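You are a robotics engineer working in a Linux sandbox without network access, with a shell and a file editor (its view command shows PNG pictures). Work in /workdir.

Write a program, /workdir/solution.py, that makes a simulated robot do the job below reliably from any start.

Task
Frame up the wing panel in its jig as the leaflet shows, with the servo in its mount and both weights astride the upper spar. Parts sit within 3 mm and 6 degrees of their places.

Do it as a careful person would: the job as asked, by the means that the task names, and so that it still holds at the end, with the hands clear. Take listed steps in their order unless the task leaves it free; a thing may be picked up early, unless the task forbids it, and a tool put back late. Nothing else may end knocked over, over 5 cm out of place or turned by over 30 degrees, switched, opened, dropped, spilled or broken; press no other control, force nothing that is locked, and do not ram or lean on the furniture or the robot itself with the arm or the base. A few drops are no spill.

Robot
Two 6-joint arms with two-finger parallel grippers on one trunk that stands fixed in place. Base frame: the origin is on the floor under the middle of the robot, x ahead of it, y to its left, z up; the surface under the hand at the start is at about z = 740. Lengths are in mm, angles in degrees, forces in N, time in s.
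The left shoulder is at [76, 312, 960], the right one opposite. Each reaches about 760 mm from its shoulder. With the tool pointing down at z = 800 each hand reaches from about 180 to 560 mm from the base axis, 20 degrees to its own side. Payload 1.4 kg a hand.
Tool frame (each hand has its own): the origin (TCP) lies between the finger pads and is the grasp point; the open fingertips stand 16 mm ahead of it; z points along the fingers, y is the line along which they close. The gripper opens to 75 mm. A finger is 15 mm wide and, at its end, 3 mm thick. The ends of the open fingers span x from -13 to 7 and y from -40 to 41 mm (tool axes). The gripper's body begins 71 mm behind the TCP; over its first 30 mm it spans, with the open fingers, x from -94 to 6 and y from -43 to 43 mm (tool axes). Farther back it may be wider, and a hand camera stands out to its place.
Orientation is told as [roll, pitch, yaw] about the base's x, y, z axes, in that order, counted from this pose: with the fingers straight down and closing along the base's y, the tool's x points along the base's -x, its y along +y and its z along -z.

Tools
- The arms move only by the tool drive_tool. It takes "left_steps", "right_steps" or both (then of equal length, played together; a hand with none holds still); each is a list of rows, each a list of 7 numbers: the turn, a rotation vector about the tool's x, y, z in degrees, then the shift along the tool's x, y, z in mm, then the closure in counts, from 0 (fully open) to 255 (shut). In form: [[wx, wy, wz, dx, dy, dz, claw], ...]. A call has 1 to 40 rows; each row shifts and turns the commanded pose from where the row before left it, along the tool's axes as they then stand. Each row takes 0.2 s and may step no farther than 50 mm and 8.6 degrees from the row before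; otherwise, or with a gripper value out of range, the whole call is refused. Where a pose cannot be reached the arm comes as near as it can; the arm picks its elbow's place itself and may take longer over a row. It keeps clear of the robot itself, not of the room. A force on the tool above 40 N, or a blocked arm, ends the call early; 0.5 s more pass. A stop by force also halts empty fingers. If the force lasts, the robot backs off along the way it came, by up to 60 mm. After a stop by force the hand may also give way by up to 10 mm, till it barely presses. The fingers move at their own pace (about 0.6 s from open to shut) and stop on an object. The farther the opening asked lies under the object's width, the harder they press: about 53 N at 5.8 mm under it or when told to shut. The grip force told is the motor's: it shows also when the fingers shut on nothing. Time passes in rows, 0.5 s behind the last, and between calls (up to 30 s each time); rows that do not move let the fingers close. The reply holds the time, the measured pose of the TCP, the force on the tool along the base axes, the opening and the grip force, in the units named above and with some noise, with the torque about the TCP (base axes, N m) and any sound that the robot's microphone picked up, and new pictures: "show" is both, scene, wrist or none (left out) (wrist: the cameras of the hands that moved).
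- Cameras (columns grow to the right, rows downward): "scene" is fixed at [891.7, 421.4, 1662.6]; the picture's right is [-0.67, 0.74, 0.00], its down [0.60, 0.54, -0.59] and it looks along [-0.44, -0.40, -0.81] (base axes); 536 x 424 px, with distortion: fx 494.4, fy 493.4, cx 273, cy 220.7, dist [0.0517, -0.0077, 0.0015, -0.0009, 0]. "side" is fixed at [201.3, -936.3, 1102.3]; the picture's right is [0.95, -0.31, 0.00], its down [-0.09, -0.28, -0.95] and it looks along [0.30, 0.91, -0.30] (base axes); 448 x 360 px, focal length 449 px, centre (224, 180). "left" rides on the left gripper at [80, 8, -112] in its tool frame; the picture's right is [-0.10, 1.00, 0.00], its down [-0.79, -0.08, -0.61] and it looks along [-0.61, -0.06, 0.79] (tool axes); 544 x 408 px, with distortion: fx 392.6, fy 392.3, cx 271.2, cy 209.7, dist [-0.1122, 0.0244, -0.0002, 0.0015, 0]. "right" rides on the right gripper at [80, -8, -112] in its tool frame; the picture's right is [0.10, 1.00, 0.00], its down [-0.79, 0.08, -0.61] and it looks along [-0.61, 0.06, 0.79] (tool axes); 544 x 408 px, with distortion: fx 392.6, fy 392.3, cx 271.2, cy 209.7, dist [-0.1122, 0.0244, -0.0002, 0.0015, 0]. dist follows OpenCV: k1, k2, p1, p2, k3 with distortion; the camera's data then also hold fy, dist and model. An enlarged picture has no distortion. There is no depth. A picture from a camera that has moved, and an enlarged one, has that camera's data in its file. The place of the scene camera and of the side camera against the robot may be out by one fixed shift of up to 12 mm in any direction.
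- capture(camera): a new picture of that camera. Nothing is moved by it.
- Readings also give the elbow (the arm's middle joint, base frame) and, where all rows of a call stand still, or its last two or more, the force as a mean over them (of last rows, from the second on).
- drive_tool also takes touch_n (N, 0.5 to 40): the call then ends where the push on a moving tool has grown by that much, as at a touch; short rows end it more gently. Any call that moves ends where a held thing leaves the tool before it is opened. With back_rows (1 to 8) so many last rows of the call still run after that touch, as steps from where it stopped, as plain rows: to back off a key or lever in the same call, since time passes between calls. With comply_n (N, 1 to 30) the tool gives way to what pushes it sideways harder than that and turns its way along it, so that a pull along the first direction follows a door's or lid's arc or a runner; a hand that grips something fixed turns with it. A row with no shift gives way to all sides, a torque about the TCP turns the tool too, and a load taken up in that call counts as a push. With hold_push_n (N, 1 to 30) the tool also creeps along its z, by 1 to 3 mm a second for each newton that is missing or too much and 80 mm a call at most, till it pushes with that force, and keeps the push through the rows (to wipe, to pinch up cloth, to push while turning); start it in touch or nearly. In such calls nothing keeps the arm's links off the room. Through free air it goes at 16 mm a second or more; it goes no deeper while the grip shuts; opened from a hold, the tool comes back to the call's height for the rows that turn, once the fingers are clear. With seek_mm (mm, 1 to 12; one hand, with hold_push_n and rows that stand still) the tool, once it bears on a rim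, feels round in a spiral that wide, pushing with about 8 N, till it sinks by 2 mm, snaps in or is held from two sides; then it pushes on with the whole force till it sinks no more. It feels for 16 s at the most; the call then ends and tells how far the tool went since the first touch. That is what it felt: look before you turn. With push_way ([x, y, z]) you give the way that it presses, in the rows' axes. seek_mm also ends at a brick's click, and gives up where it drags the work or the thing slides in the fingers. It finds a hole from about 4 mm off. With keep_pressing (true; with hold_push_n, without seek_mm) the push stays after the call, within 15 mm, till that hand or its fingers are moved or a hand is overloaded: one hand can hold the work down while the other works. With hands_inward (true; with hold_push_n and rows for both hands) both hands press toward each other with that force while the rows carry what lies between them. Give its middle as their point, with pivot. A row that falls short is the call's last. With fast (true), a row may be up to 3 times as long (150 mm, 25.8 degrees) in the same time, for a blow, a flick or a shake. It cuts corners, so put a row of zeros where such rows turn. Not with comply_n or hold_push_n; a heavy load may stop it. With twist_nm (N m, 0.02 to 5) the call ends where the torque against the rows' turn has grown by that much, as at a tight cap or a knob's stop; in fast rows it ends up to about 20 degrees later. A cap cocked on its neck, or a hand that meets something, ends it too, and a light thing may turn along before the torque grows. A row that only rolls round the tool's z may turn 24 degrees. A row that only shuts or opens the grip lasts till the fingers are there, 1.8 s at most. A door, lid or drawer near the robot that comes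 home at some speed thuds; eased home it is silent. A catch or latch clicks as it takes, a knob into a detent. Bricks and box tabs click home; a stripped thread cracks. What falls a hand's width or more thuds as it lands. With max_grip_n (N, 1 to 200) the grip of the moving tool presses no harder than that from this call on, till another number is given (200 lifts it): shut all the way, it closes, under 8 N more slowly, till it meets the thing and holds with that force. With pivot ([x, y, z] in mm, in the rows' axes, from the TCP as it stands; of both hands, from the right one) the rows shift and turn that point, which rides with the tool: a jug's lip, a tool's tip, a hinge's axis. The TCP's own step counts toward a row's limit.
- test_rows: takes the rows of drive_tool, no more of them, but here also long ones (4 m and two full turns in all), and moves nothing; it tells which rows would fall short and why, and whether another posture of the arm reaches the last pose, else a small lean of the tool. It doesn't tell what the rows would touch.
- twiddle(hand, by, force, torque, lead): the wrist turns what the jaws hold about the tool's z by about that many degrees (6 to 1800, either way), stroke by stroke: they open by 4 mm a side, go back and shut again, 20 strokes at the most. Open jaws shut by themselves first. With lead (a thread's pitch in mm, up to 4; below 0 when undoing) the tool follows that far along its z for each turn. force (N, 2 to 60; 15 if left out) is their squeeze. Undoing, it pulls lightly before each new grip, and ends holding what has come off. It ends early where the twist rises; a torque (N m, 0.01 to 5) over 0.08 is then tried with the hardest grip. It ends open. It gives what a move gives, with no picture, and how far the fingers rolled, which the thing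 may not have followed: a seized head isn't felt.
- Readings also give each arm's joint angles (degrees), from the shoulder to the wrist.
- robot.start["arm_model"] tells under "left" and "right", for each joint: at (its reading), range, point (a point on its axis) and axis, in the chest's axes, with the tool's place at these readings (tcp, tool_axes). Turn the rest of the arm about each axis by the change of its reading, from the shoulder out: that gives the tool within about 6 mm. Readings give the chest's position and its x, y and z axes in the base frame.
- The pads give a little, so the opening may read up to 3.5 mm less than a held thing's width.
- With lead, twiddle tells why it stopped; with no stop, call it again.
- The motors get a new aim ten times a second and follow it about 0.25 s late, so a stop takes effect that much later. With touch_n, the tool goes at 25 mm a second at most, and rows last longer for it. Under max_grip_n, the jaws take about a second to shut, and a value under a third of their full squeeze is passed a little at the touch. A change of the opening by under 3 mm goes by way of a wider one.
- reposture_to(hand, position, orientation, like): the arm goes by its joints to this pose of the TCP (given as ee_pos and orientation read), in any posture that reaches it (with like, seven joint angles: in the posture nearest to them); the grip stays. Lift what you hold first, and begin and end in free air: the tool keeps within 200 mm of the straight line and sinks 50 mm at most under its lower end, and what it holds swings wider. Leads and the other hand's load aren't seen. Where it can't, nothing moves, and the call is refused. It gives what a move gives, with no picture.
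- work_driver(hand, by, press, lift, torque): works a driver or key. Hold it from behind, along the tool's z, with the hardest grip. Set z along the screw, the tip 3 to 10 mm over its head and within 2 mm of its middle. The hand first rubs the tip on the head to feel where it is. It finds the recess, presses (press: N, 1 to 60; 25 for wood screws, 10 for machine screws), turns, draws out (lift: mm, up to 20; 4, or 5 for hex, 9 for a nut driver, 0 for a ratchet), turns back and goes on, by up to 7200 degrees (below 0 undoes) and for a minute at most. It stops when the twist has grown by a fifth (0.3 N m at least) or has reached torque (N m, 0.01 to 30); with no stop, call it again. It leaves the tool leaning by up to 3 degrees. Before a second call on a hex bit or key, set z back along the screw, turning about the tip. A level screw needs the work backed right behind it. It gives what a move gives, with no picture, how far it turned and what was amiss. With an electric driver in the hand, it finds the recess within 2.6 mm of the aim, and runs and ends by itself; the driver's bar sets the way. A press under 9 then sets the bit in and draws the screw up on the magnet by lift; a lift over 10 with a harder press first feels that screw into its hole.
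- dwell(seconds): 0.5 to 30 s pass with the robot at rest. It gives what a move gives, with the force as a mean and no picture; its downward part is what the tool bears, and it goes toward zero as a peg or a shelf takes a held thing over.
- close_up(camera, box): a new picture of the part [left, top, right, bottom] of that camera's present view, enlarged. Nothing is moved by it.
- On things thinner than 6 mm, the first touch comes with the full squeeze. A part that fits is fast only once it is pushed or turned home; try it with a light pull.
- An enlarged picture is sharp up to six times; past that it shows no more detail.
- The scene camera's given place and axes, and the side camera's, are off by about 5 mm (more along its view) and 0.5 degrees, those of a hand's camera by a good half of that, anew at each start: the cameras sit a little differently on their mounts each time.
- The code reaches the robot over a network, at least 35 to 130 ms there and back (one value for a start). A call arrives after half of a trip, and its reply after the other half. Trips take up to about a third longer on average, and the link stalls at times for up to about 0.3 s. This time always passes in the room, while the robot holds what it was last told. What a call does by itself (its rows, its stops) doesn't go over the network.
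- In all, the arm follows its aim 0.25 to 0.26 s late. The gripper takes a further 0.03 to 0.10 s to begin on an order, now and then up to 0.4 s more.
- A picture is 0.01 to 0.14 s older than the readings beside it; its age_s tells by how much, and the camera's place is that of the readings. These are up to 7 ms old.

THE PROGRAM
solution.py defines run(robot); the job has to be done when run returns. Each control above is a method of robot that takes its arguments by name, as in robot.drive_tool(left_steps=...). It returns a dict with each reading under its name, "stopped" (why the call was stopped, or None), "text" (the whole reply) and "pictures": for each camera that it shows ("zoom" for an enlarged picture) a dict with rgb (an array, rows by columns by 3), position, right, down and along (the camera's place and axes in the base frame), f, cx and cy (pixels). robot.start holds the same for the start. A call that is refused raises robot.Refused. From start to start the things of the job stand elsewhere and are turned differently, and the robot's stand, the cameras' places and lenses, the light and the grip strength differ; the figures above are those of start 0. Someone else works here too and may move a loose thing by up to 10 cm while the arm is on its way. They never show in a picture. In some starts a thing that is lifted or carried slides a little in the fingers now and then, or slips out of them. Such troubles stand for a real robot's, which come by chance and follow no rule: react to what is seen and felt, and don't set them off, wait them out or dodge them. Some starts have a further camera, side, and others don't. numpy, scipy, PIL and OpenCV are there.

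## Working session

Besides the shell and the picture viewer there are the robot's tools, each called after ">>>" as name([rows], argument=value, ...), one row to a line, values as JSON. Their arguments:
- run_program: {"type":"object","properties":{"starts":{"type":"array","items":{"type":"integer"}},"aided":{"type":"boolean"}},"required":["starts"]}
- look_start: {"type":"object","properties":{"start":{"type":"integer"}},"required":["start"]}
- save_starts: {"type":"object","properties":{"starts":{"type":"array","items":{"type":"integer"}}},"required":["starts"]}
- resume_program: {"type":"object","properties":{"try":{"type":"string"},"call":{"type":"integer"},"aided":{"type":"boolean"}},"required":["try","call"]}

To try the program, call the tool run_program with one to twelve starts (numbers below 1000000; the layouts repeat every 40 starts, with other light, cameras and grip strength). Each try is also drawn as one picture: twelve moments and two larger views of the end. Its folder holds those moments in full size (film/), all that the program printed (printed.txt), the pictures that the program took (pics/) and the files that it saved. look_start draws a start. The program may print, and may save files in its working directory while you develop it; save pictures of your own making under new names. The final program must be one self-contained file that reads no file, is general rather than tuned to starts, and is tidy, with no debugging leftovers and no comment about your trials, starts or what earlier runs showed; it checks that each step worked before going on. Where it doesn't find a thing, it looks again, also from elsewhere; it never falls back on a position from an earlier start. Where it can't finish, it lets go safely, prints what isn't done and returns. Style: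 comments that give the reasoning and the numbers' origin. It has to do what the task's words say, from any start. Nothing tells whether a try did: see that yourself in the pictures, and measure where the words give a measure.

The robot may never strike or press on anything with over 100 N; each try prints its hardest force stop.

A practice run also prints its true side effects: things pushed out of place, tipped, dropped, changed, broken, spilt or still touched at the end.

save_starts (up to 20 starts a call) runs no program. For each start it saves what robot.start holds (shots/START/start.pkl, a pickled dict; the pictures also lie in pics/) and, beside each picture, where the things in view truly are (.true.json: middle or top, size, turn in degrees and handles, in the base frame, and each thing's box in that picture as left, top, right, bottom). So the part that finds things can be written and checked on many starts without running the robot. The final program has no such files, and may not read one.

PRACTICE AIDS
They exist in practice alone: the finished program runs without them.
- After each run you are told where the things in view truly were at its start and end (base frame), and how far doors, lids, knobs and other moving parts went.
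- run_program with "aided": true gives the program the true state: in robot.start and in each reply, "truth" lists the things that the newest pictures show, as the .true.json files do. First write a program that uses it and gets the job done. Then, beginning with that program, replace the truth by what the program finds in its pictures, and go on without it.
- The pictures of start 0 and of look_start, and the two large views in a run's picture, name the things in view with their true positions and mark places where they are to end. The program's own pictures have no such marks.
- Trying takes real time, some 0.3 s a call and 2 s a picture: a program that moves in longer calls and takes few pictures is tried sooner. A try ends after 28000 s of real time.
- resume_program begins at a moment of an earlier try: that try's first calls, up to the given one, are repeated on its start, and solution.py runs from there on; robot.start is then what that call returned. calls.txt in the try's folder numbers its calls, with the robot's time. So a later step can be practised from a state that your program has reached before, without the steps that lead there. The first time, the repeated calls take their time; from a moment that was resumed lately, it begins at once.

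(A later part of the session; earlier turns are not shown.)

```bash
cd /workdir; cat src/30_models.py src/35_kinds.py
```

```text
# ======================================================================================
# Models, measured from close-ups.  The jig's frame has its origin on the plate under the
# middle of the fifth rib, x along the chord toward the trailing edge, y toward the root.
# Each part is drawn as it lies in the finished panel, with its origin on its underside.
# ======================================================================================

SLOTS = 152 - 38. * np.arange(9)         # y of the nine ribs, from the root
SPAR_X, CARBON_X = -25., (-55., 32.)
MAT_Z, TABLE_Z = -14., -26.
TABLE_X, TABLE_Y = (-240., 175.), (-800., 640.)      # up to the leaflet, and to the wall at the root end
RACK_X, RACK_SLOTS = 35., 201 + 28. * np.arange(9)     # the rack for ribs, on the mat beyond the root
LANE_X, LANE_Z, LANES = -35., -2., (-222., -259., -296., -333., -370., -414.)      # the rack for strips
HALF_SPAN, FENCE_TOP = 156., 26.


def clip(middle, inner, height):
    """The outlines of a clip's two jaws; their chamfers take a part that is up to 1.6 mm off."""
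    jaw = (inner, 0), (inner + 5, 0), (inner + 5, height), (inner + 1.2, height), (inner, height - 2.5)
    return [[(middle + s * across, z) for across, z in jaw] for s in (-1, 1)]


def rib_clips(y, paint):
    return [prism(jaw, 0, x - 6, x + 6, paint) for jaw in clip(y, 2.4, 7.6) for x in (-43, 55)]


def jig_solid():
    """The jig and the two racks that are fixed beside it."""
    pieces = [box((-102, 122), (-175, 175), (MAT_Z, 0), 'plate'), box((-90, 110), (164.7, 172), (0, .1), 'red')]
    pieces += [jaw for y in SLOTS for jaw in rib_clips(y, 'blue')]
    pieces += [prism(jaw, 1, y - 6, y + 6, 'blue') for jaw in clip(SPAR_X, 4.4, 5.5) for y in (133, -95)]
    for s in (-1, 1):
        pieces += [box(x, (95 * s - 12, 95 * s + 12), (0, 6), 'blue') for x in ((-93.8, -87.8), (101.8, 107.8))]
        fence = (156.8, 0), (164.7, 0), (164.7, FENCE_TOP), (158.9, FENCE_TOP), (156.8, 19)
        pieces.append(prism([(s * y, z) for y, z in fence], 0, -90, 110, 'spruce'))
        pieces.append(box((LANE_X + 100 * s - 6, LANE_X + 100 * s + 6), (-434, -205), (MAT_Z, LANE_Z), 'spruce'))
    pieces += [moved(jaw, at(RACK_X, 0, MAT_Z)) for y in RACK_SLOTS for jaw in rib_clips(y, 'spruce')]
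    return union(pieces)


def mat_solid():
    mat = box((-200, 130), (-440, 450), (TABLE_Z, MAT_Z), 'brown')
    mat.paints[1] = PAINT['mat']
    return mat


RIB_TOP = np.array([(-75, 12.8), (-67, 18.7), (-58.4, 21.7), (-51.6, 24.3), (-40, 27.1), (-29.4, 27.6),
                    (-20.6, 27.6), (-5, 27), (15, 23.7), (28.6, 20.4), (35.4, 18.8), (75, 7.8)])
NOTCH_FLOORS = {CARBON_X[0]: 17.2, SPAR_X: 20., CARBON_X[1]: 13.7}
RECESS_X, RECESS_FLOOR = 5., 18.         # the orange ribs' seat for the mount


def rib_height(x):
    return np.interp(x, *RIB_TOP.T)


def rib_solid(paint):
    """Every notch is 0.8 mm wider than what goes into it."""
    cuts = [(x, 4.4 if x == SPAR_X else 3.4, floor) for x, floor in NOTCH_FLOORS.items()]
    cuts += [(RECESS_X, 16.4, RECESS_FLOOR)] * (paint == 'orange')
    pieces = [[(x, z)] for x, z in RIB_TOP if all(abs(x - middle) > half + .1 for middle, half, _ in cuts)]
    for middle, half, floor in cuts:
        a, b = middle - half, middle + half
        pieces.append([(a, rib_height(a)), (a, floor), (b, floor), (b, rib_height(b))])
    under = [(75, 0), (SPAR_X + 4.4, 0), (SPAR_X + 4.4, 8.3), (SPAR_X - 4.4, 8.3), (SPAR_X - 4.4, 0), (-75, 0)]
    return prism(sum(sorted(pieces), []) + under, 1, -2, 2, paint)


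def strip(outline, paint):
    return prism(outline, 1, -HALF_SPAN, HALF_SPAN, paint)


def mount_solid():
    """A flange 32 x 42 x 3 on a body 32 x 33 x 8, with a hole 12.8 x 23.8."""
    side = [(-16.5, 0), (16.5, 0), (16.5, 8), (21, 8), (21, 11), (-21, 11), (-21, 8), (-16.5, 8)]
    end = [(11.9, 0), (16.5, 0), (16.5, 8), (21, 8), (21, 11), (11.9, 11)]
    return union([prism(side, 0, *x, 'red') for x in ((-16, -6.4), (6.4, 16))]
                 + [prism([(s * y, z) for y, z in end], 0, -6.4, 6.4, 'red') for s in (-1, 1)])


def servo_solid():
    """Body, two tabs, the label, and the hub toward -y with its white horn."""
    hub = [(5.5 * np.cos(a), 5.5 * np.sin(a) - 5.7) for a in np.arange(12) * 30 * DEG]
    return union([box((-6, 6), (-11.5, 11.5), (0, 22.3), 'black'), prism(hub, 2, 22.3, 25.5, 'black'),
                  box((-2, 2), (-8.1, 7.1), (25.5, 26.8), 'white'),
                  box((-6.05, -6), (-9.2, 9.2), (4, 10), 'spruce')]
                 + [box((-6, 6), y, (15.3, 16.8), 'black') for y in ((-16, -11.5), (11.5, 16))])


def weight_solid():
    outline = (-18, 0), (-5, 0), (-5, 10), (5, 10), (5, 0), (18, 0), (18, 26), (-18, 26)
    return prism(outline, 1, -13, 13, 'brass')


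def fingers_solid(opening, paint='robot'):
    """The two fingers in the tool's frame: z, x from and to, and thickness, from the tip back."""
    rings = (16, -8, 5, 2.9), (-15.5, -29.5, 8.5, 6.1), (-57, -47, 9, 23)
    return union([loft([[(x, s * (opening / 2 + y), z) for x, y in ((b, 0), (b, t), (a, .8 * t), (a, 0))]
                        for z, a, b, t in rings], paint) for s in (-1, 1)])


JIG, MAT = jig_solid(), mat_solid()
CLIPS = np.array([(x, y + s, 5) for y in SLOTS for x in (-43, 55) for s in (-5, 5)]
                 + [(SPAR_X + s, y, 4) for y in (133, -95) for s in (-7, 7)]
                 + [(x, y, 4) for x in (-91, 105) for y in (-95, 95)])      # middles of the blue pieces
CHEST_FRONT, CHEST_TOP = 155., 893.      # the plate that bears the shoulders, in the base frame
CHEST = box((-100, CHEST_FRONT + 15), (-465, 465), (825, CHEST_TOP + 5), 'robot')
WRIST = union([box((-50, 12), (-72, 72), (-71, -56), 'robot'), box((-94, 12), (-72, 72), (-100, -71), 'robot'),
               box((-80, -8), (-36, 36), (-270, -100), 'robot')])
FINGERTIP = at(-1.5, 0, 16)              # the middle of the fingers' ends in the tool's frame
FINGER_POINTS = fingers_solid(1e-3).edge_points(1.5)
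BODY_POINTS = union([WRIST, box((70, 106), (-22, 22), (-141, -105), 'robot')]).edge_points(25)     # with the camera
HAND_OUTLINE = np.vstack([fingers_solid(40).corners, BODY_POINTS])


# ======================================================================================
# The kinds of parts: how each may be gripped, and how it may lie.
# ======================================================================================

class Grasp:
    """The tool's pose in a part's frame, the width between the pads, and how second-rate it is."""

    def __init__(self, tool, width, cost):
        self.tool, self.width, self.cost = tool, width, cost

    def fits(self, opening):
        """The pads give, so the opening may read up to 3.5 mm too little."""
        return max(self.width - 4, 2) < opening < self.width + 2


def pinches(point, across, width, cost, leans=range(-45, 46, 15), beyond=0.):
    """Grasps that close across a point (across: 0 along y, 90 along x), with the fingertips so far beyond it."""
    return [Grasp(at(*point, yaw=across + flip) @ at(pitch=lean) @ pose(TOOL_DOWN) @ at(z=beyond) @ inv(FINGERTIP),
                  width, cost + (min(abs(lean), 45) / 30) ** 2 * .6) for flip in (0, 180) for lean in leans]


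class Kind:
    """hue: the name of its colour test.  reversible: it fits either way round.  kg: what the arm has to bear."""

    def __init__(self, name, solid, hue, grasps, reversible=False, kg=0., rounding=0.):
        self.name, self.solid, self.hue, self.reversible, self.kg = name, solid, hue, reversible, kg
        self.grasps, solid.rounding = sorted(grasps, key=lambda grasp: grasp.cost), rounding
        low, high = solid.corners.min(0), solid.corners.max(0)
        self.size, self.middle = high - low, (high + low) / 2
        self.corners = box(*zip(low, high), 'unknown').corners
        self.outline, self.surface = box(*zip(low, high), 'unknown').edge_points(20), solid.edge_points(self.size.max() / 150 + 1)
        self.guided = self.corners[:4]     # the points that meet the guides


class Rib(Kind):
    LYING = spread([2.5, .2, .5], [1.5, .5, .2])     # its play in a pair of clips
    SEATED = spread([2, .1, .3], [.5, .3, .15])      # and over the lower spar
    ASKEW = spread([6, 3, 2], [3, 2, 3])             # how far off it may be if it has not gone in
    GUESSED, GUESSES = spread(5, 4), 10              # how far off a guess from its outline is, and how many to try
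    WEIGHTS = 1., .7                                 # how much a miss in x and y matters as it goes in
    SWING = 1.5                                      # degrees that move its far end across its guide
    RESTS = at(), at(roll=90), at(roll=-90)
    SKEW = .2                                        # degrees by which it may lie askew between the pads

    def __init__(self, paint):
        # Held ahead of its middle, the nose is in the camera's view.  Beside a fence the grip must be shallow.
        grasps = [grasp for x, far in ((-28, 0), (-12, .3)) for z in (14, 17, 20, 23)
                  for grasp in pinches((x, 0, z), 0, 4, far + ((z - 14) / 7) ** 2, range(-45, 16, 15))]
        super().__init__(paint + ' rib', rib_solid(paint), 'wood', grasps)
        self.guided = np.array([(-43., 0, 0), (55, 0, 0)])


class Strip(Kind):
    LYING = spread([.1, .5, .5], [1.5, 1.5, .3])
    SEATED = spread([.05, .5, .15], [.5, .6, .2])
    ASKEW = spread([1.2, 6, 1], 3)
    GUESSED, GUESSES = spread([.5, 2, 1.5], [3, 8, 1]), 6
    WEIGHTS = 1., .8
    SWING = .7
    RESTS = at(),
    SKEW = .5

    def __init__(self, name, outline, paint, shoulder, reversible=False):
        """shoulder: the height under which the pads must get on both sides, or the strip is squeezed out."""
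        width, grasps = np.ptp(np.array(outline)[:, 0]), []
        for y, z, lean in product((-95, -57, -19, 19, 57, 95), (-2, 0, 1.5, 3, 4.5), range(-45, 46, 15)):
            bite = shoulder - z + 3 * abs(np.sin(lean * DEG))
            if bite > 1.5:                 # the fingers go down between two ribs
                grasps += pinches((0, y, z), 90, width, (y / 65) ** 2 + 5 / bite ** 2 + .15 * (z + 2), [lean])
        super().__init__(name, prism(outline, 1, -HALF_SPAN, HALF_SPAN, paint), 'dark' if paint == 'black' else 'wood',
                         grasps, reversible)


class Block(Kind):
    LYING = spread(1.5, 1.)
    SEATED = spread([.7, .7, 2], [.7, 1.2, .3])
    ASKEW = spread(6, 3.5)
    GUESSED, GUESSES = spread(7, 2.5), 14
    WEIGHTS = 1., 1.
    SWING = 3.
    RESTS = at(), at(pitch=90), at(pitch=-90), at(roll=90), at(roll=-90), at(roll=180)
    SKEW = 1.


def block_pinches(width, across, points, beyonds):
    """Grasps from all round at (point, cost) pairs and (depth, cost) pairs."""
    return [grasp for (point, cost), (beyond, more) in product(points, beyonds)
            for grasp in pinches(point, across, width, cost + more, range(-180, 180, 15), beyond)]


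BALSA_RIB, BROWN_RIB, ORANGE_RIB = Rib('balsa'), Rib('brown'), Rib('orange')
SPRUCE_SPAR = Strip('spruce spar', [(-4, 0), (4, 0), (4, 8), (-4, 8)], 'spruce', 8, reversible=True)
CARBON_SPAR = Strip('carbon spar', [(-3, 0), (3, 0), (3, 6), (-3, 6)], 'black', 6, reversible=True)
LEADING_EDGE = Strip('leading edge', [(-4, 0), (6, 0), (6, 12.6), (0, 10.2), (-4, 7.2), (-6, 3.5)], 'balsa', 3.5)
TRAILING_EDGE = Strip('trailing edge', [(-13, 0), (13, 0), (13, 1.8), (-13, 7.8)], 'balsa', 1.8)
# Grasps off the middle serve for a part that leans on the mat's edge or lies on its side.
MOUNT = Block('mount', mount_solid(), 'red', reversible=True, grasps=(
    block_pinches(32, 90, [((0, 0, 7), 0), ((0, -10, 7), 1.5), ((0, 10, 7), 1.5)], [(4, 0), (1, .7)])
    + block_pinches(42, 0, [((0, 0, 9.5), 1), ((-9, 0, 9.5), 2.5), ((9, 0, 9.5), 2.5)], [(4, 0)])))
# In its mount the servo can only be held above its tabs.
SERVO = Block('servo', servo_solid(), 'dark', rounding=.3, grasps=(
    [grasp for beyond, cost in ((9, 0), (3, .5), (1.5, 1.5)) for grasp in pinches((0, 0, 20), 90, 12, cost, beyond=beyond)]
    + block_pinches(12, 90, [((0, 0, 12), .5)], [(3, 0)])
    + block_pinches(32, 0, [((0, 0, 16), 1), ((-4, 0, 16), 2), ((4, 0, 16), 2)], [(3.5, 0), (1, 1.5)])))
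WEIGHT = Block('weight', weight_solid(), 'brass', reversible=True, kg=.19, rounding=.25, grasps=(
    block_pinches(36, 90, [((0, 0, 15), 0)], [(3, 0), (-3, 1.5)])
    + block_pinches(26, 0, [((0, 0, 18), .3), ((-8, 0, 18), 2), ((8, 0, 18), 2)], [(4, 0)])))
KIT = {BALSA_RIB: 5, BROWN_RIB: 2, ORANGE_RIB: 2, SPRUCE_SPAR: 2, CARBON_SPAR: 2, LEADING_EDGE: 1, TRAILING_EDGE: 1,
       MOUNT: 1, SERVO: 1, WEIGHT: 2}
```

```bash
cd /workdir; cat src/40_chain.py src/50_arm.py
```

```text
# ======================================================================================
# Kinematics, and a filter that learns where the hands truly are from pictures of the jig.
# ======================================================================================

JOINTS = [0, 1, 3, 4, 5, 6]              # the readings' third entry is no joint


class Chain:
    """An arm's kinematics in the base frame, from robot.start['arm_model']; angles in degrees."""

    MASSES = np.array([1.5, 1., .5, .4, .7])      # kg, upper arm to gripper; only ratios matter

    def __init__(self, model, chest):
        self.zero = np.array(model['at'])[JOINTS]
        self.low, self.high = np.array(model['range'])[JOINTS].T
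        self.points = np.array(model['point'])[JOINTS] + chest
        self.axes = np.array(model['axis'])[JOINTS]
        self.axes /= np.linalg.norm(self.axes, axis=1, keepdims=True)
        self.tool = pose(Rotation.from_matrix(np.array(model['tool_axes']).T).as_matrix(), model['tcp'] + chest)

    def forward(self, q):
        """The tool's pose, and a point on and the direction of each joint's axis."""
        R, p = np.eye(3), np.zeros(3)
        points, axes = np.zeros((6, 3)), np.zeros((6, 3))
        for i, (point, axis) in enumerate(zip(self.points, self.axes)):
            points[i], axes[i] = R @ point + p, R @ axis
            R = R @ turn(axis * (q[i] - self.zero[i]) * DEG)
            p = points[i] - R @ point
        return pose(R, p) @ self.tool, points, axes

    def pose(self, q):
        return self.forward(q)[0]

    def jacobian(self, q):
        """The tool's pose and its twist (in its own frame) per degree of each joint."""
        T, points, axes = self.forward(q)
        R = T[:3, :3]
        return T, np.vstack([(axes @ R).T, (np.cross(axes, T[:3, 3] - points) @ R).T]) * DEG

    def torques(self, q):
        """Gravity's torque on each joint in N m; the joints give way in proportion to it."""
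        T, points, axes = self.forward(q)
        middles = np.vstack([(points[1:4] + points[2:5]) / 2, points[5], apply(T, (-44, 0, -95))])
        torques = np.zeros(6)
        for j in range(1, 5):
            moment = self.MASSES[j - 1:] @ (middles[j - 1:] - points[j])
            torques[j] = (axes[j, 1] * moment[0] - axes[j, 0] * moment[1]) * 9.81e-3
        return torques

    def guess(self, T):
        """An elbow-up posture that faces the pose, to start the solver from."""
        q = np.array([self.zero[0], 30., 85., 60., 90., 0.])
        wrist = apply(T, (-44, 0, -165)) - self.points[0]
        now = self.points[3] - self.points[0]
        q[0] += self.axes[0, 2] * np.degrees(np.arctan2(wrist[1], wrist[0]) - np.arctan2(now[1], now[0]))
        left = self.pose(q)[:3, :3].T @ T[:3, :3]
        sense = (self.tool[:3, :3].T @ self.axes[5])[2]
        q[5] = np.sign(sense) * np.degrees(np.arctan2(left[1, 0] - left[0, 1], left[0, 0] + left[1, 1]))
        return q

    def solve(self, T, q=None):
        """The joints that come nearest to a pose, and how far off (mm) that leaves the tool."""
        q = self.guess(T) if q is None else np.array(q, float)
        lever = np.array([200., 200., 200., 1., 1., 1.])
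        for _ in range(25):
            now, J = self.jacobian(q)
            miss, J = to_twist(inv(now) @ T) * lever, J * lever[:, None]
            if np.linalg.norm(miss) < .005:
                break
            step = np.linalg.solve(J.T @ J + .002 * np.eye(6), J.T @ miss)
            q = np.clip(q + step * min(1, 20 / max(abs(step).max(), 1e-9)), self.low, self.high)
            q[2] = max(q[2], 18)           # the elbow is straight at 14 degrees
        return q, np.linalg.norm(miss)

    def ease(self, q):
        """Degrees left to the nearest joint limit or to a nearly straight elbow."""
        return min((q - self.low).min(), (self.high - q).min(), (q[2] - 28) / 2)


class Calibration:
    """Kalman filter for the jig's place and each arm's errors.

    true joint = reading + offset + flex * gravity torque + slack.  Slack stands for play and
    whatever else the model lacks: it is forgotten as the joints move on.  The camera sits on
    the hand with an error of its own.
    """

    OFFSET, FLEX, SLACK, MOUNT = (np.arange(6) + 6 * k for k in range(4))
    SLACK_DEGREES = np.array([.15, .15, .2, .2, .12, .12])

    def __init__(self):
        self.jig = at(470, -85, 766)       # in the base frame; the search begins in the middle of the arms' reach
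        self.first = {'left': 6, 'right': 30}
        # Sizes of the errors: from the robot's description; flex in degrees per N m, as fitted.
        arm = np.r_[1.5, 1.5, 2., 2., 2., 2.5, 1e-3, .1, .15, .4, .6, 1e-3, self.SLACK_DEGREES,
                    [.35 * DEG] * 3, [2.] * 3]
        self.cov = np.diag(np.r_[.05 * DEG, .05 * DEG, 3 * DEG, 50, 60, 2, arm, arm] ** 2)
        self.state = np.zeros(54)
        for first in self.first.values():
            self.state[first + self.FLEX] = 0, .05, .4, .45, .8, 0

    def part(self, side, which):
        return self.state[self.first[side] + which]

    def true_joints(self, side, chain, q):
        return (q + self.part(side, self.OFFSET) + self.part(side, self.SLACK)
                + self.part(side, self.FLEX) * chain.torques(q))

    def drift(self, side, travel):
        """Lets the slack fade after the joints have moved by so many degrees."""
        i = self.first[side] + self.SLACK
        keep = np.exp(-travel / 25 - .25 * min(travel, 1.))
        self.state[i] *= keep
        self.cov[i] *= keep
        self.cov[:, i] *= keep
        self.cov[i, i] += (1 - keep ** 2) * self.SLACK_DEGREES ** 2

    def camera(self, side, chain, mount, q):
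        """The camera's pose in the jig's frame, and its twist per unit of the state."""
        tool, J = chain.jacobian(self.true_joints(side, chain, q))
        mount = mount @ from_twist(self.part(side, self.MOUNT))
        T, J = inv(self.jig) @ tool @ mount, adjoint(inv(mount)) @ J
        H, first = np.zeros((6, 54)), self.first[side]
        H[:, :6] = -adjoint(inv(T))
        H[:, first + self.OFFSET] = H[:, first + self.SLACK] = J
        H[:, first + self.FLEX] = J * chain.torques(q)
        H[:, first + self.MOUNT] = np.eye(6)
        return T, H

    def update(self, H, miss, information):
        """Takes in a measured twist; its information matrix may be singular."""
        gain = self.cov @ H.T @ np.linalg.solve(np.eye(6) + information @ H @ self.cov @ H.T, information)
        self.state += gain @ miss
        self.cov -= gain @ H @ self.cov
        self.cov = (self.cov + self.cov.T) / 2
        self.jig = self.jig @ from_twist(self.state[:6])
        self.state[:6] = 0


# ======================================================================================
# Moving.  Friction acts joint by joint, so the arms are steered in joint space.
# ======================================================================================

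SAFE_Z = 60.                             # 15 mm over the tallest thing in the finished panel


class Trouble(Exception):
    """A step did not go as planned."""


class Missing(Trouble):
    """A step cannot be done, so trying again is no use."""


class Arm:
    """One arm.  Poses given to it are true poses of the tool in the jig's frame."""

    LAG = np.array([.12, .5, .25, .25, .2, .12])   # degrees by which friction makes a joint trail its aim
    STIFFNESS = np.array([80., 80., 80., 10., 10., 10.]) * DEG      # N m a degree, from pressing on the bench

    def __init__(self, robot, side, calibration):
        start = robot.start
        self.robot, self.side, self.calibration = robot, side, calibration
        self.sign = 1 if side == 'left' else -1      # of y on this arm's side
        self.chain = Chain(start['arm_model'][side], np.array([0., 0., start['chest position'][2]]).round())
        self.q = np.array(start[side + '_joint angles'])[JOINTS]
        self.aim = self.note(start)        # the commanded pose, from which the next row steps
        self.aimed = self.q.copy()
        self.leads = np.array([-self.LAG, self.LAG])      # of the aim over each joint, falling and rising
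        self.lens = start['pictures'][side]
        self.mount = inv(self.aim) @ View(self.lens).told
        self.claw, self.load, self.move, self.parked = 0, None, None, False

    def note(self, reply):
        read = at(*reply[self.side + '_ee_pos'], *reply[self.side + '_orientation']) @ pose(TOOL_DOWN)
        q = self.chain.solve(read, np.array(reply[self.side + '_joint angles'])[JOINTS])[0]
        self.calibration.drift(self.side, abs(q - self.q).max())
        self.q, self.opening = q, reply[self.side + '_gripper_width']
        return read

    def tool(self, q=None):
        q = self.calibration.true_joints(self.side, self.chain, self.q if q is None else q)
        return inv(self.calibration.jig) @ self.chain.pose(q)

    def camera_mount(self):
        return self.mount @ from_twist(self.calibration.part(self.side, Calibration.MOUNT))

    def joints_for(self, T, near=None):
        """The readings at which the tool truly has this pose, or None if it is out of reach."""
        q, miss = self.chain.solve(self.calibration.jig @ T, near)
        if miss > .2:
            return None
        reading = q
        for _ in range(2):
            reading = reading + q - self.calibration.true_joints(self.side, self.chain, reading)
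        return reading

    def ease(self, T):
        """Degrees to spare at this pose; below zero if it is out of reach, or by the wall or the parked arm."""
        place = apply(self.calibration.jig, T[:3, 3])
        barred = (np.linalg.norm(place - self.chain.points[1]) > 740 or apply(T, BODY_POINTS)[:, 1].max() > TABLE_Y[1] - 15
                  or T[1, 3] * self.sign < -250)
        q = None if barred else self.joints_for(T)
        return -9. if q is None else self.chain.ease(q)

    def headroom(self, T, floor=SAFE_Z, load=None):
        """By how much the hand and its load pass over the floor, the robot's chest and the leaflet."""
        points = apply(T, HAND_OUTLINE if load is None else np.vstack([HAND_OUTLINE, load]))
        in_base = apply(self.calibration.jig, points)
        over_chest = np.where(in_base[:, 0] < CHEST_FRONT + 12, in_base[:, 2] - CHEST_TOP - 15, 1e3)
        over_leaflet = np.where(abs(points[:, 1]) < 250, points[:, 2] - TABLE_Z - 2.4 * (points[:, 0] - 185), 1e3)
        return min(points[:, 2].min() - floor, over_chest.min(), over_leaflet.min())

    def raised(self, T):
        """The pose, lifted as far as it needs for travelling with the present load."""
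        load = None if self.load is None else apply(self.load.T, self.load.kind.outline)
        return shifted(T, UP * max(0, -self.headroom(T, load=load)))

    def play(self, aims, claw=None, **options):
        """Drives through joint aims, one row each; claw: one count, or one for each aim."""
        self.parked, rows = False, []
        for q, self.claw in zip(aims, np.broadcast_to(self.claw if claw is None else claw, len(aims))):
            T = self.chain.pose(q)
            distance, angle = gap(self.aim, T)
            for left in range(int(max(distance / 48, angle / 8)) + 1, 0, -1):      # a row's limits
                step = to_twist(inv(self.aim) @ T) / left
                turn_by, shift = (step[:3] / DEG).round(2), step[3:].round(1)      # the robot takes no finer steps
                self.aim = self.aim @ pose(turn(turn_by * DEG), shift)
                rows.append([*turn_by.tolist(), *shift.tolist(), int(self.claw)])
        self.aimed = np.array(aims[-1])
        for first in range(0, len(rows), 40):
            reply = self.robot.drive_tool(**{self.side + '_steps': rows[first:first + 40]}, **options)
            read = self.note(reply)
            if reply['stopped'] or first + 40 >= len(rows) and gap(read, self.aim)[0] > 35:
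                # The rest was not played: the command now stands about where the tool is.
                self.aim, self.aimed = read, self.q.copy()
                raise Trouble(f'the {self.side} arm stopped short: {reply["stopped"]}')

    def strain(self, q, force):
        """Degrees by which the aims must lie beyond the joints to bear the load and push with a force (N).

        The wrist is far softer than the arm, so merely aiming deeper would also push sideways.
        """
        T, J = self.chain.jacobian(q)
        force = force + UP * 9.81 * (self.load.kind.kg if self.load else 0)
        return force @ T[:3, :3] @ (J[3:] - cross_matrix(FINGERTIP[:3, 3]) @ J[:3]) / DEG / 1e3 / self.STIFFNESS

    def follow(self, path, claw=None, free=True, forces=None):
        """Plays a path with each joint's aim led by its friction lag; in free air it learns these leads."""
        aims, where, turned = [], self.q.copy(), self.q.copy()
        lead, sense = np.clip(self.aimed - self.q - self.strain(self.q, 0), *self.leads), np.zeros(6)
        for q, force in zip(path, np.zeros(len(path)) if forces is None else forces):
            moves = abs(q - where) > .05
            turned = np.where(moves & (np.sign(q - where) != sense), where, turned)
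            sense, where = np.where(moves, np.sign(q - where), sense), np.where(moves, q, where)
            lead = np.choose(sense.astype(int) + 1, (self.leads[0], lead, self.leads[1]))
            aims.append(where + lead + self.strain(q, force))
        self.play(aims, claw)
        if free:                           # a stop scatters by 0.15 degrees, so each one counts for a fifth
            miss = np.clip(where - self.q, -.5, .5) * (abs(where - turned) > .3)
            self.leads += miss * np.where(np.array([[-1], [1]]) == sense, .2, .07)
            self.leads.sort(0)

    def line(self, start, T, pace):
        """Joints from the start joints along a straight line to a pose; pace: mm a row."""
        A, path = self.tool(start), [start]
        twist, rows = to_twist(inv(A) @ T), int(gap(A, T)[0] / pace) + 1
        for share in np.arange(1, rows + 1) / rows:
            path.append(self.joints_for(A @ from_twist(twist * share), path[-1]))
            if path[-1] is None:
                raise Trouble(f'the {self.side} arm cannot reach {T[:3, 3].round()}')
        return path[1:]

    def crossing(self, start, goal, pace):
        """Joints for the way between two raised postures.

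        The tool turns as the joints do, which keeps them in range.  Its point goes in a straight
        line, under an arch where the hand or its load needs one.
        """
        A, B = self.tool(start), self.tool(goal)
        distance, angle = gap(A, B)
        rows = int(np.ceil(max(distance / pace, max(angle, abs(goal - start).max()) / 5) * 1.5 + .5))
        shares = .5 - .5 * np.cos(np.pi * np.arange(1, rows) / rows)
        joints = [start + (goal - start) * share for share in shares]
        poses = [pose(self.tool(q)[:3, :3], A[:3, 3] + (B - A)[:3, 3] * share) for q, share in zip(joints, shares)]
        lifts = [self.raised(T)[2, 3] - T[2, 3] for T in poses]
        arch = [max(lift - 15 * abs(i - k) for k, lift in enumerate(lifts)) for i in range(len(lifts))]
        on_line = [self.joints_for(shifted(T, UP * lift), q) for T, lift, q in zip(poses, arch, joints)]
        return [q if found is None else found for q, found in zip(joints, on_line)] + [goal]

    def travel(self, T, opening=None):
        """Straight up, across, and straight down to the pose."""
        top = self.joints_for(self.raised(T))
        if top is None:
            raise Trouble(f'the {self.side} arm cannot reach {T[:3, 3].round()}')
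        here = self.tool()
        lift = self.raised(here)[2, 3] - here[2, 3]
        path = self.line(self.q, shifted(here, min(lift, 12) * UP), 3)      # gently out of a clip or from between parts
        path += self.line(path[-1], self.raised(here), 12) if lift > 12 else []
        clear = len(path)                  # the fingers change their opening only from here on
        path += self.crossing(path[-1], top, 40 if self.load is None else 30)
        path += self.line(top, shifted(T, 4 * UP), 10) if self.raised(T)[2, 3] > T[2, 3] + 4 else []
        path += self.line(path[-1], T, 2.1)
        self.follow(path, [self.claw] * clear + [self.claw_for(opening)] * (len(path) - clear))

    def slide(self, T, pace=3., opening=None, free=True):
        """A short, straight and slow move."""
        self.follow(self.line(self.q, T, pace), self.claw_for(opening), free)

    def route(self, poses, pace):
        """Joints along straight lines through poses."""
        path = [self.q]
        for T in poses:
            path += self.line(path[-1], T, pace)
        return path[1:]

    def claw_for(self, opening):
        """The gripper's counts for an opening, as measured; None keeps it as it is."""
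        if opening is None:
            return self.claw
        return int(round(np.interp(opening, (0, 12.3, 28, 51.1, 75), (255, 215, 160, 80, 0))))

    def rest(self, claw, **options):
        """Moves the fingers only.  With each aim in the middle of its friction band, the hand does not creep."""
        self.play([self.q + self.leads.mean(0)] * 3, claw, **options)

    def grip(self):
        """25 N holds a weight ten times over and spares the balsa."""
        try:
            self.rest(255, max_grip_n=25)
        except Trouble:                    # the first touch on a thin part is hard, and may stop the fingers
            self.rest(255, max_grip_n=25)

    def release(self, opening):
        self.load = None
        self.rest(self.claw_for(opening))
        if self.opening > opening + 2:     # the fingers swing wide at first, and may have shut on a clip
            self.rest(self.claw_for(self.opening + 6))

    def park(self):
        """Out of the other arm's way, with the camera looking between the open fingers at the jig from the side."""
        if not self.parked:
            self.travel(at(-150, 400 * self.sign, 170, 0, -40, -43 * self.sign) @ pose(TOOL_DOWN), 75)
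            self.parked = True
```

```bash
cd /workdir; cat src/60_cell.py
```

```text
# ======================================================================================
# The work cell: what lies where, and looking at it with the hands' cameras.
# ======================================================================================

class Thing:
    """A part.  Its pose T is in the jig's frame, in the tool's while a hand holds it, and None while it is lost."""

    def __init__(self, kind, T=None):
        self.kind, self.T = kind, T
        self.holder, self.placed, self.last_seen = None, False, None

    def where(self):
        return self.T if self.holder is None else self.holder.tool() @ self.T

    def middle(self):
        return apply(self.where(), self.kind.middle)

    def square(self):
        """The pads square a held part up and centre it; it can only slide and turn between them."""
        nominal = self.holder.move.grasp.tool @ FINGERTIP
        slid = to_twist(inv(nominal) @ inv(self.T) @ FINGERTIP) * (0, 1, 0, 1, 0, 1)
        self.T = FINGERTIP @ inv(nominal @ from_twist(slid))

    def lose(self):
        self.last_seen = self.middle()
        if self.holder is not None:
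            self.holder.load = None
        self.T, self.holder, self.placed = None, None, False


class Shot:
    """A hand camera's picture, with the camera's pose in the jig's frame and that pose's covariance."""

    def __init__(self, arm, zoom=1., toward=(0., 0.)):
        height, width = arm.lens['rgb'].shape[:2]
        half = np.array([width, height]) / 2 / zoom
        middle = np.clip(np.array(toward) * arm.lens['f'] + (arm.lens['cx'], arm.lens['cy']),
                         half, (width, height) - half)
        frame = np.r_[middle - half, middle + half].round().astype(int).tolist()
        self.arm, self.view = arm, View(arm.robot.close_up(camera=arm.side, box=frame)['pictures']['zoom'])
        arm.q = arm.chain.solve(self.view.told @ inv(arm.mount), arm.q)[0]
        self.refresh()

    def refresh(self):
        calibration = self.arm.calibration
        self.T, self.H = calibration.camera(self.arm.side, self.arm.chain, self.arm.mount, self.arm.q)
        self.cov = self.H @ calibration.cov @ self.H.T

    def pixels(self, points):
        return self.view.project(apply(inv(self.T), points))

    def ground(self, pixels, z):
        """Where the rays through pixels meet the level z."""
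        rays = self.view.rays(pixels) @ self.T[:3, :3].T
        return self.T[:3, 3] + rays * (z - self.T[2, 3]) / np.minimum(rays[..., 2:], -.05)


class Relief:
    """The height of solids round a point, as drawn from far above at two pixels a millimetre."""

    def __init__(self, things, middle):
        far = 1e5
        view = View(dict(rgb=np.zeros((720, 720, 3)), f=2 * far, cx=360, cy=360, position=(*middle[:2], far),
                         right=(1, 0, 0), down=(0, -1, 0), along=(0, 0, -1)))
        nearness = Drawing(view, [(solid, inv(view.told) @ T) for solid, T in things], -UP).nearness
        self.middle = np.array(middle[:2])
        self.grown = {0: np.maximum(far - 1 / np.maximum(nearness, .5 / far), TABLE_Z).astype(np.float32)}

    def under(self, points, margin=0.):
        """The greatest height within the margin round each point; with a negative margin, the least."""
        if margin not in self.grown:
            size = int(4 * abs(margin)) + 1
            self.grown[margin] = (cv2.dilate if margin > 0 else cv2.erode)(self.grown[0], np.ones((size, size)))
        cells = np.clip((points[..., :2] - self.middle) * (2, -2) + 360.5, 0, 719).astype(int)
        return self.grown[margin][cells[..., 1], cells[..., 0]]

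    def clearance(self, points, margin=0.):
        return (points[..., 2] - self.under(points, margin)).min(-1)

    def slides(self, points, ray):
        """The shifts along a downward ray that lay points on the relief, shortest first.

        There are two where it is unsure whether the points meet a step or pass it.
        """
        shifts = np.arange(-80, 80, .25)[:, None] * ray / np.linalg.norm(ray)
        on, past = (np.argmax(np.r_[self.clearance(points + shifts[:-1, None], margin) <= 0, True]) for margin in (-1, -6))
        return sorted(shifts[[on, past] if past > on + 24 else [on]], key=np.linalg.norm)


def floored(information, degrees, mm):
    """Information that claims no more than this accuracy."""
    return np.linalg.solve(np.eye(6) + information @ spread(degrees, mm), information)


def likelier(plain, other):
    """Of two sightings the plainer one, unless the other explains clearly more."""
    return other if other.merit() > plain.merit() + 8 + .05 * plain.count else plain


class Cell:
    def __init__(self, robot):
        self.calibration = Calibration()
        self.arms = self.left, self.right = [Arm(robot, side, self.calibration) for side in ('left', 'right')]
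        self.things = []

    def other(self, arm):
        return self.left if arm is self.right else self.right

    def take_turn(self, arm):
        """The arms work one at a time, and the idle one looks on."""
        if not self.other(arm).parked:
            self.other(arm).park()
            self.look(self.other(arm), 1.8, (0, 0, 0))      # its close-ups need a good first guess
        return arm

    def lying(self, without=None):
        return [(t.kind.solid, t.T) for t in self.things if t.T is not None and not t.holder and t is not without]

    def relief(self, middle, without=None):
        return Relief([(JIG, np.eye(4)), (MAT, np.eye(4))] + self.lying(without), middle)

    def backdrop(self, shot, without=None, camera=None):
        """All that is known to be about, but for one thing or the jig, as the camera sees it."""
        into = inv(shot.T if camera is None else camera)
        bench = [(MAT, np.eye(4)), (CHEST, inv(self.calibration.jig))] + [(JIG, np.eye(4))] * (without is not JIG)
        things = [(solid, into @ T) for solid, T in bench + self.lying(without)]
        for arm in self.arms:
            tool = inv(shot.T) @ arm.tool()
            things += [(fingers_solid(arm.opening), tool), (WRIST, tool)]
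            if arm.load is not None and arm.load is not without:
                things.append((arm.load.kind.solid, tool @ arm.load.T))
        return Drawing(shot.view, things, into[:3, 2])

    def learn_from_jig(self, shot):
        """Corrects the calibration by what the picture shows of the jig; False if it shows too little."""
        seen, view = inv(shot.T), shot.view
        cov = carried(shot.T, shot.cov) + spread(.03, .15)
        best = Sighting(seen, cov)
        if np.trace(shot.cov[3:, 3:]) < 12 ** 2:
            best = track(self.backdrop(shot, JIG), JIG, seen, 2 * cov)
        if not best.good(.6, 60):          # too far out for the edges: begin with the blue clips
            red, blue, light = view.hues()
            spots = np.array([patch.mean(0) for patch in blobs((blue - red > .55) & (light > 25), 6)])
            if len(spots) >= 6:
                for T in match_spots(view, spots, CLIPS, seen, 1.5 * cov + carried(shot.T, spread(1, 2))):
                    other = track(self.backdrop(shot, JIG, inv(T)), JIG, T, spread(.7, 1.5))
                    best = max(best, other, key=Sighting.merit) if best.count else other
        if not best.good(.6, 60):
            return False
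        information = floored(best.information, .03, .1)
        back = adjoint(inv(best.T))
        self.calibration.update(shot.H, to_twist(seen @ inv(best.T)), back.T @ information @ back)
        shot.refresh()
        return True

    def learn_from_fingers(self, arm):
        """Finds the open fingers in the hand's own camera, which tells how that camera sits on the hand."""
        shot, seen = Shot(arm, 2., (0, .08)), inv(arm.camera_mount())
        backdrop = Drawing(shot.view, [(WRIST, seen)], shot.T[2, :3])
        best = track(backdrop, fingers_solid(arm.opening, 'black'), seen, spread(.5, 2.5))
        if best.good(.6, 80):
            H, back = np.zeros_like(shot.H), adjoint(inv(best.T))
            H[:, self.calibration.first[arm.side] + Calibration.MOUNT] = np.eye(6)
            self.calibration.update(H, to_twist(seen @ inv(best.T)), back.T @ floored(best.information, 1, .2) @ back)
        return best.good(.6, 80)

    def look(self, arm, zoom=1., toward=None):
        """A picture, enlarged toward a point of the jig's frame if one is given."""
        if toward is not None:
            toward = apply(inv(arm.tool() @ arm.camera_mount()), toward)
        shot = Shot(arm, zoom, (0., 0.) if toward is None else toward[:2] / toward[2])
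        shot.sees_jig = self.learn_from_jig(shot)
        return shot

    def vantage(self, point, distance, yaws, lean=-10):
        """An arm, and a pose from which its camera has the point above the fingers; earlier yaws are preferred."""
        options = [(abs(pitch - lean) / 20 + rank / 2 + arm.parked, arm, yaw, pitch) for arm in self.arms
                   for rank, yaw in enumerate(yaws) for pitch in range(-40, 41, 10)]
        for _, arm, yaw, pitch in sorted(options, key=lambda option: option[0]):
            spot = apply(arm.mount, distance * np.array([0, -.26, .965]))
            T = at(*point, yaw=yaw) @ at(pitch=pitch) @ pose(TOOL_DOWN) @ at(*-spot)
            eye, target = apply(self.calibration.jig, [(T @ arm.mount)[:3, 3], point])
            past_chest = np.interp(CHEST_TOP, (target[2], eye[2]), (target[0], eye[0])) > CHEST_FRONT + 25
            if past_chest and arm.headroom(T) > -10 and arm.ease(T) > 4:
                return arm, T
        raise Trouble(f'no hand can look at {np.round(point)}')

    def look_at(self, point, distance, zoom=1., yaws=(0, 30, -30, 60, -60, 90, -90), lean=-10):
        arm, T = self.vantage(point, distance, yaws, lean)
        self.take_turn(arm).travel(T, 0)
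        return self.look(arm, zoom, point)

    def sight(self, shot, backdrop, kind, T, cov):
        """Tracks a part expected at T in the jig's frame, allowing for the camera's own uncertainty."""
        seen = inv(shot.T) @ T
        sighting = track(backdrop, kind.solid, seen, cov + carried(inv(seen), shot.cov))
        sighting.T = shot.T @ sighting.T
        return sighting

    def rests(self, shot, thing, T):
        """A picture tells a small part's distance poorly, so it is slid along the line of sight until it rests."""
        middle = apply(T, thing.kind.middle)
        slides = self.relief(middle, thing).slides(apply(T, thing.kind.surface), middle - shot.T[:3, 3])
        return [shifted(T, slide) for slide in slides]

    def locate(self, shot, thing, share=.5):
        """Updates a lying part's pose; False if it isn't seen about where it was."""
        kind, backdrop = thing.kind, self.backdrop(shot, thing)
        sighting = self.sight(shot, backdrop, kind, thing.T, kind.LYING)
        # A rib seen edge-on tells little of its height, so it is taken to stand as it did if that fits.
        if isinstance(kind, Block) or not sighting.good(share):
            sighting = likelier(sighting, self.sight(shot, backdrop, kind, thing.T, kind.ASKEW))
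        if sighting.good(share):
            thing.T = sighting.T
            if isinstance(kind, Block) and shot.sees_jig:
                rested = self.rests(shot, thing, thing.T)[0]
                thing.T = rested if gap(rested, thing.T)[0] < 5 else thing.T
        return sighting.good(share)

    def locate_at(self, shot, thing, place):
        """Likewise for a part that should be in a place, but may have stayed on its guides."""
        kind, backdrop = thing.kind, self.backdrop(shot, thing)
        sighting = likelier(self.sight(shot, backdrop, kind, place.T, kind.SEATED),
                            self.sight(shot, backdrop, kind, thing.T, kind.ASKEW))
        if sighting.good(.6, 40):
            thing.T = sighting.T
        return sighting.good(.6, 40)

    def look_on(self, arm, thing):
        """The idle hand's picture of a part, enlarged as far as leaves a margin round it."""
        onlooker = self.other(arm)
        eye, middle = (onlooker.tool() @ onlooker.camera_mount())[:3, 3], thing.middle()
        sideways = np.cross(UP, middle - eye) / np.linalg.norm((middle - eye)[:2])
        width = np.ptp(apply(thing.where(), thing.kind.corners) @ sideways)
        return self.look(onlooker, np.clip(1.38 * np.linalg.norm(middle - eye) / max(width + 110, 190), 1.5, 5), middle)

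    def sight_load(self, shot, thing, covs, told):
        """Fits the held part; covs and told (what to keep of the correction) are twists about the fingertips."""
        T, tips = thing.where(), thing.holder.tool() @ FINGERTIP
        backdrop = self.backdrop(shot, thing)
        sighting = reduce(likelier, [track(backdrop, thing.kind.solid, inv(shot.T) @ T, carried(inv(T) @ tips, cov))
                                     for cov in covs])
        if sighting.good(.5, 15):
            slip = to_twist(inv(tips) @ shot.T @ sighting.T @ inv(T) @ tips) * told
            thing.T = FINGERTIP @ from_twist(slip) @ inv(FINGERTIP) @ thing.T
        return sighting.good(.5, 15)

    def watch_load(self, arm, from_side=True):
        """Updates the pose of the hand and of the part in it.

        The hand's own camera looks along the pads, so it tells how the part lies across them.
        How the part has slid between them shows only from the side.
        """
        thing, across = arm.load, np.array([1, 0, 1, 0, 1, 0])
        thing.square()
        skew = spread([thing.kind.SKEW, 2, thing.kind.SKEW], [1.5, .5, 1.5])
        seen = self.sight_load(self.look(arm), thing, [skew], across)
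        if from_side:
            slides = [spread([.1, degrees, .1], [mm, .15, mm]) for degrees, mm in ((1.5, 1.2), (8, 5))]
            seen |= self.sight_load(self.look_on(arm, thing), thing, slides, 1 - across)
            if not seen:
                raise Trouble(f'the {thing.kind.name} is not seen in the fingers')

    def find_jig(self):
        """Both hands look at the jig from a few sides, which gives its place and the errors of their joints."""
        calibration = self.calibration
        self.left.park()
        for x, y in (340, -110), (380, -20), (300, -200), (420, -150), (280, 30):
            self.right.travel(inv(calibration.jig) @ at(x, y, 960) @ pose(TOOL_DOWN), 36)
            if self.look(self.right).sees_jig:
                break
        else:
            raise Trouble('the jig was not found')
        for arm, looks in ((self.right, ((-60, -30, 80, 0), (-30, -50, 80, 70), (-90, -90, 130, -20))),
                           (self.left, ((-100, 150, 120, -15), (-70, 150, 90, -70), (-90, 120, 80, 10)))):
            seen, knows_fingers = 0, False
            for x, y, z, yaw in looks:
                if seen < 2 or not knows_fingers:
                    self.take_turn(arm).travel(at(x, y, z, 0, -15, yaw) @ pose(TOOL_DOWN), 36)
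                    knows_fingers = knows_fingers or self.learn_from_fingers(arm)
                    seen += self.look(arm).sees_jig
            if not seen or not knows_fingers:
                raise Trouble(f'the {arm.side} camera could not be matched to the jig and the fingers')
```

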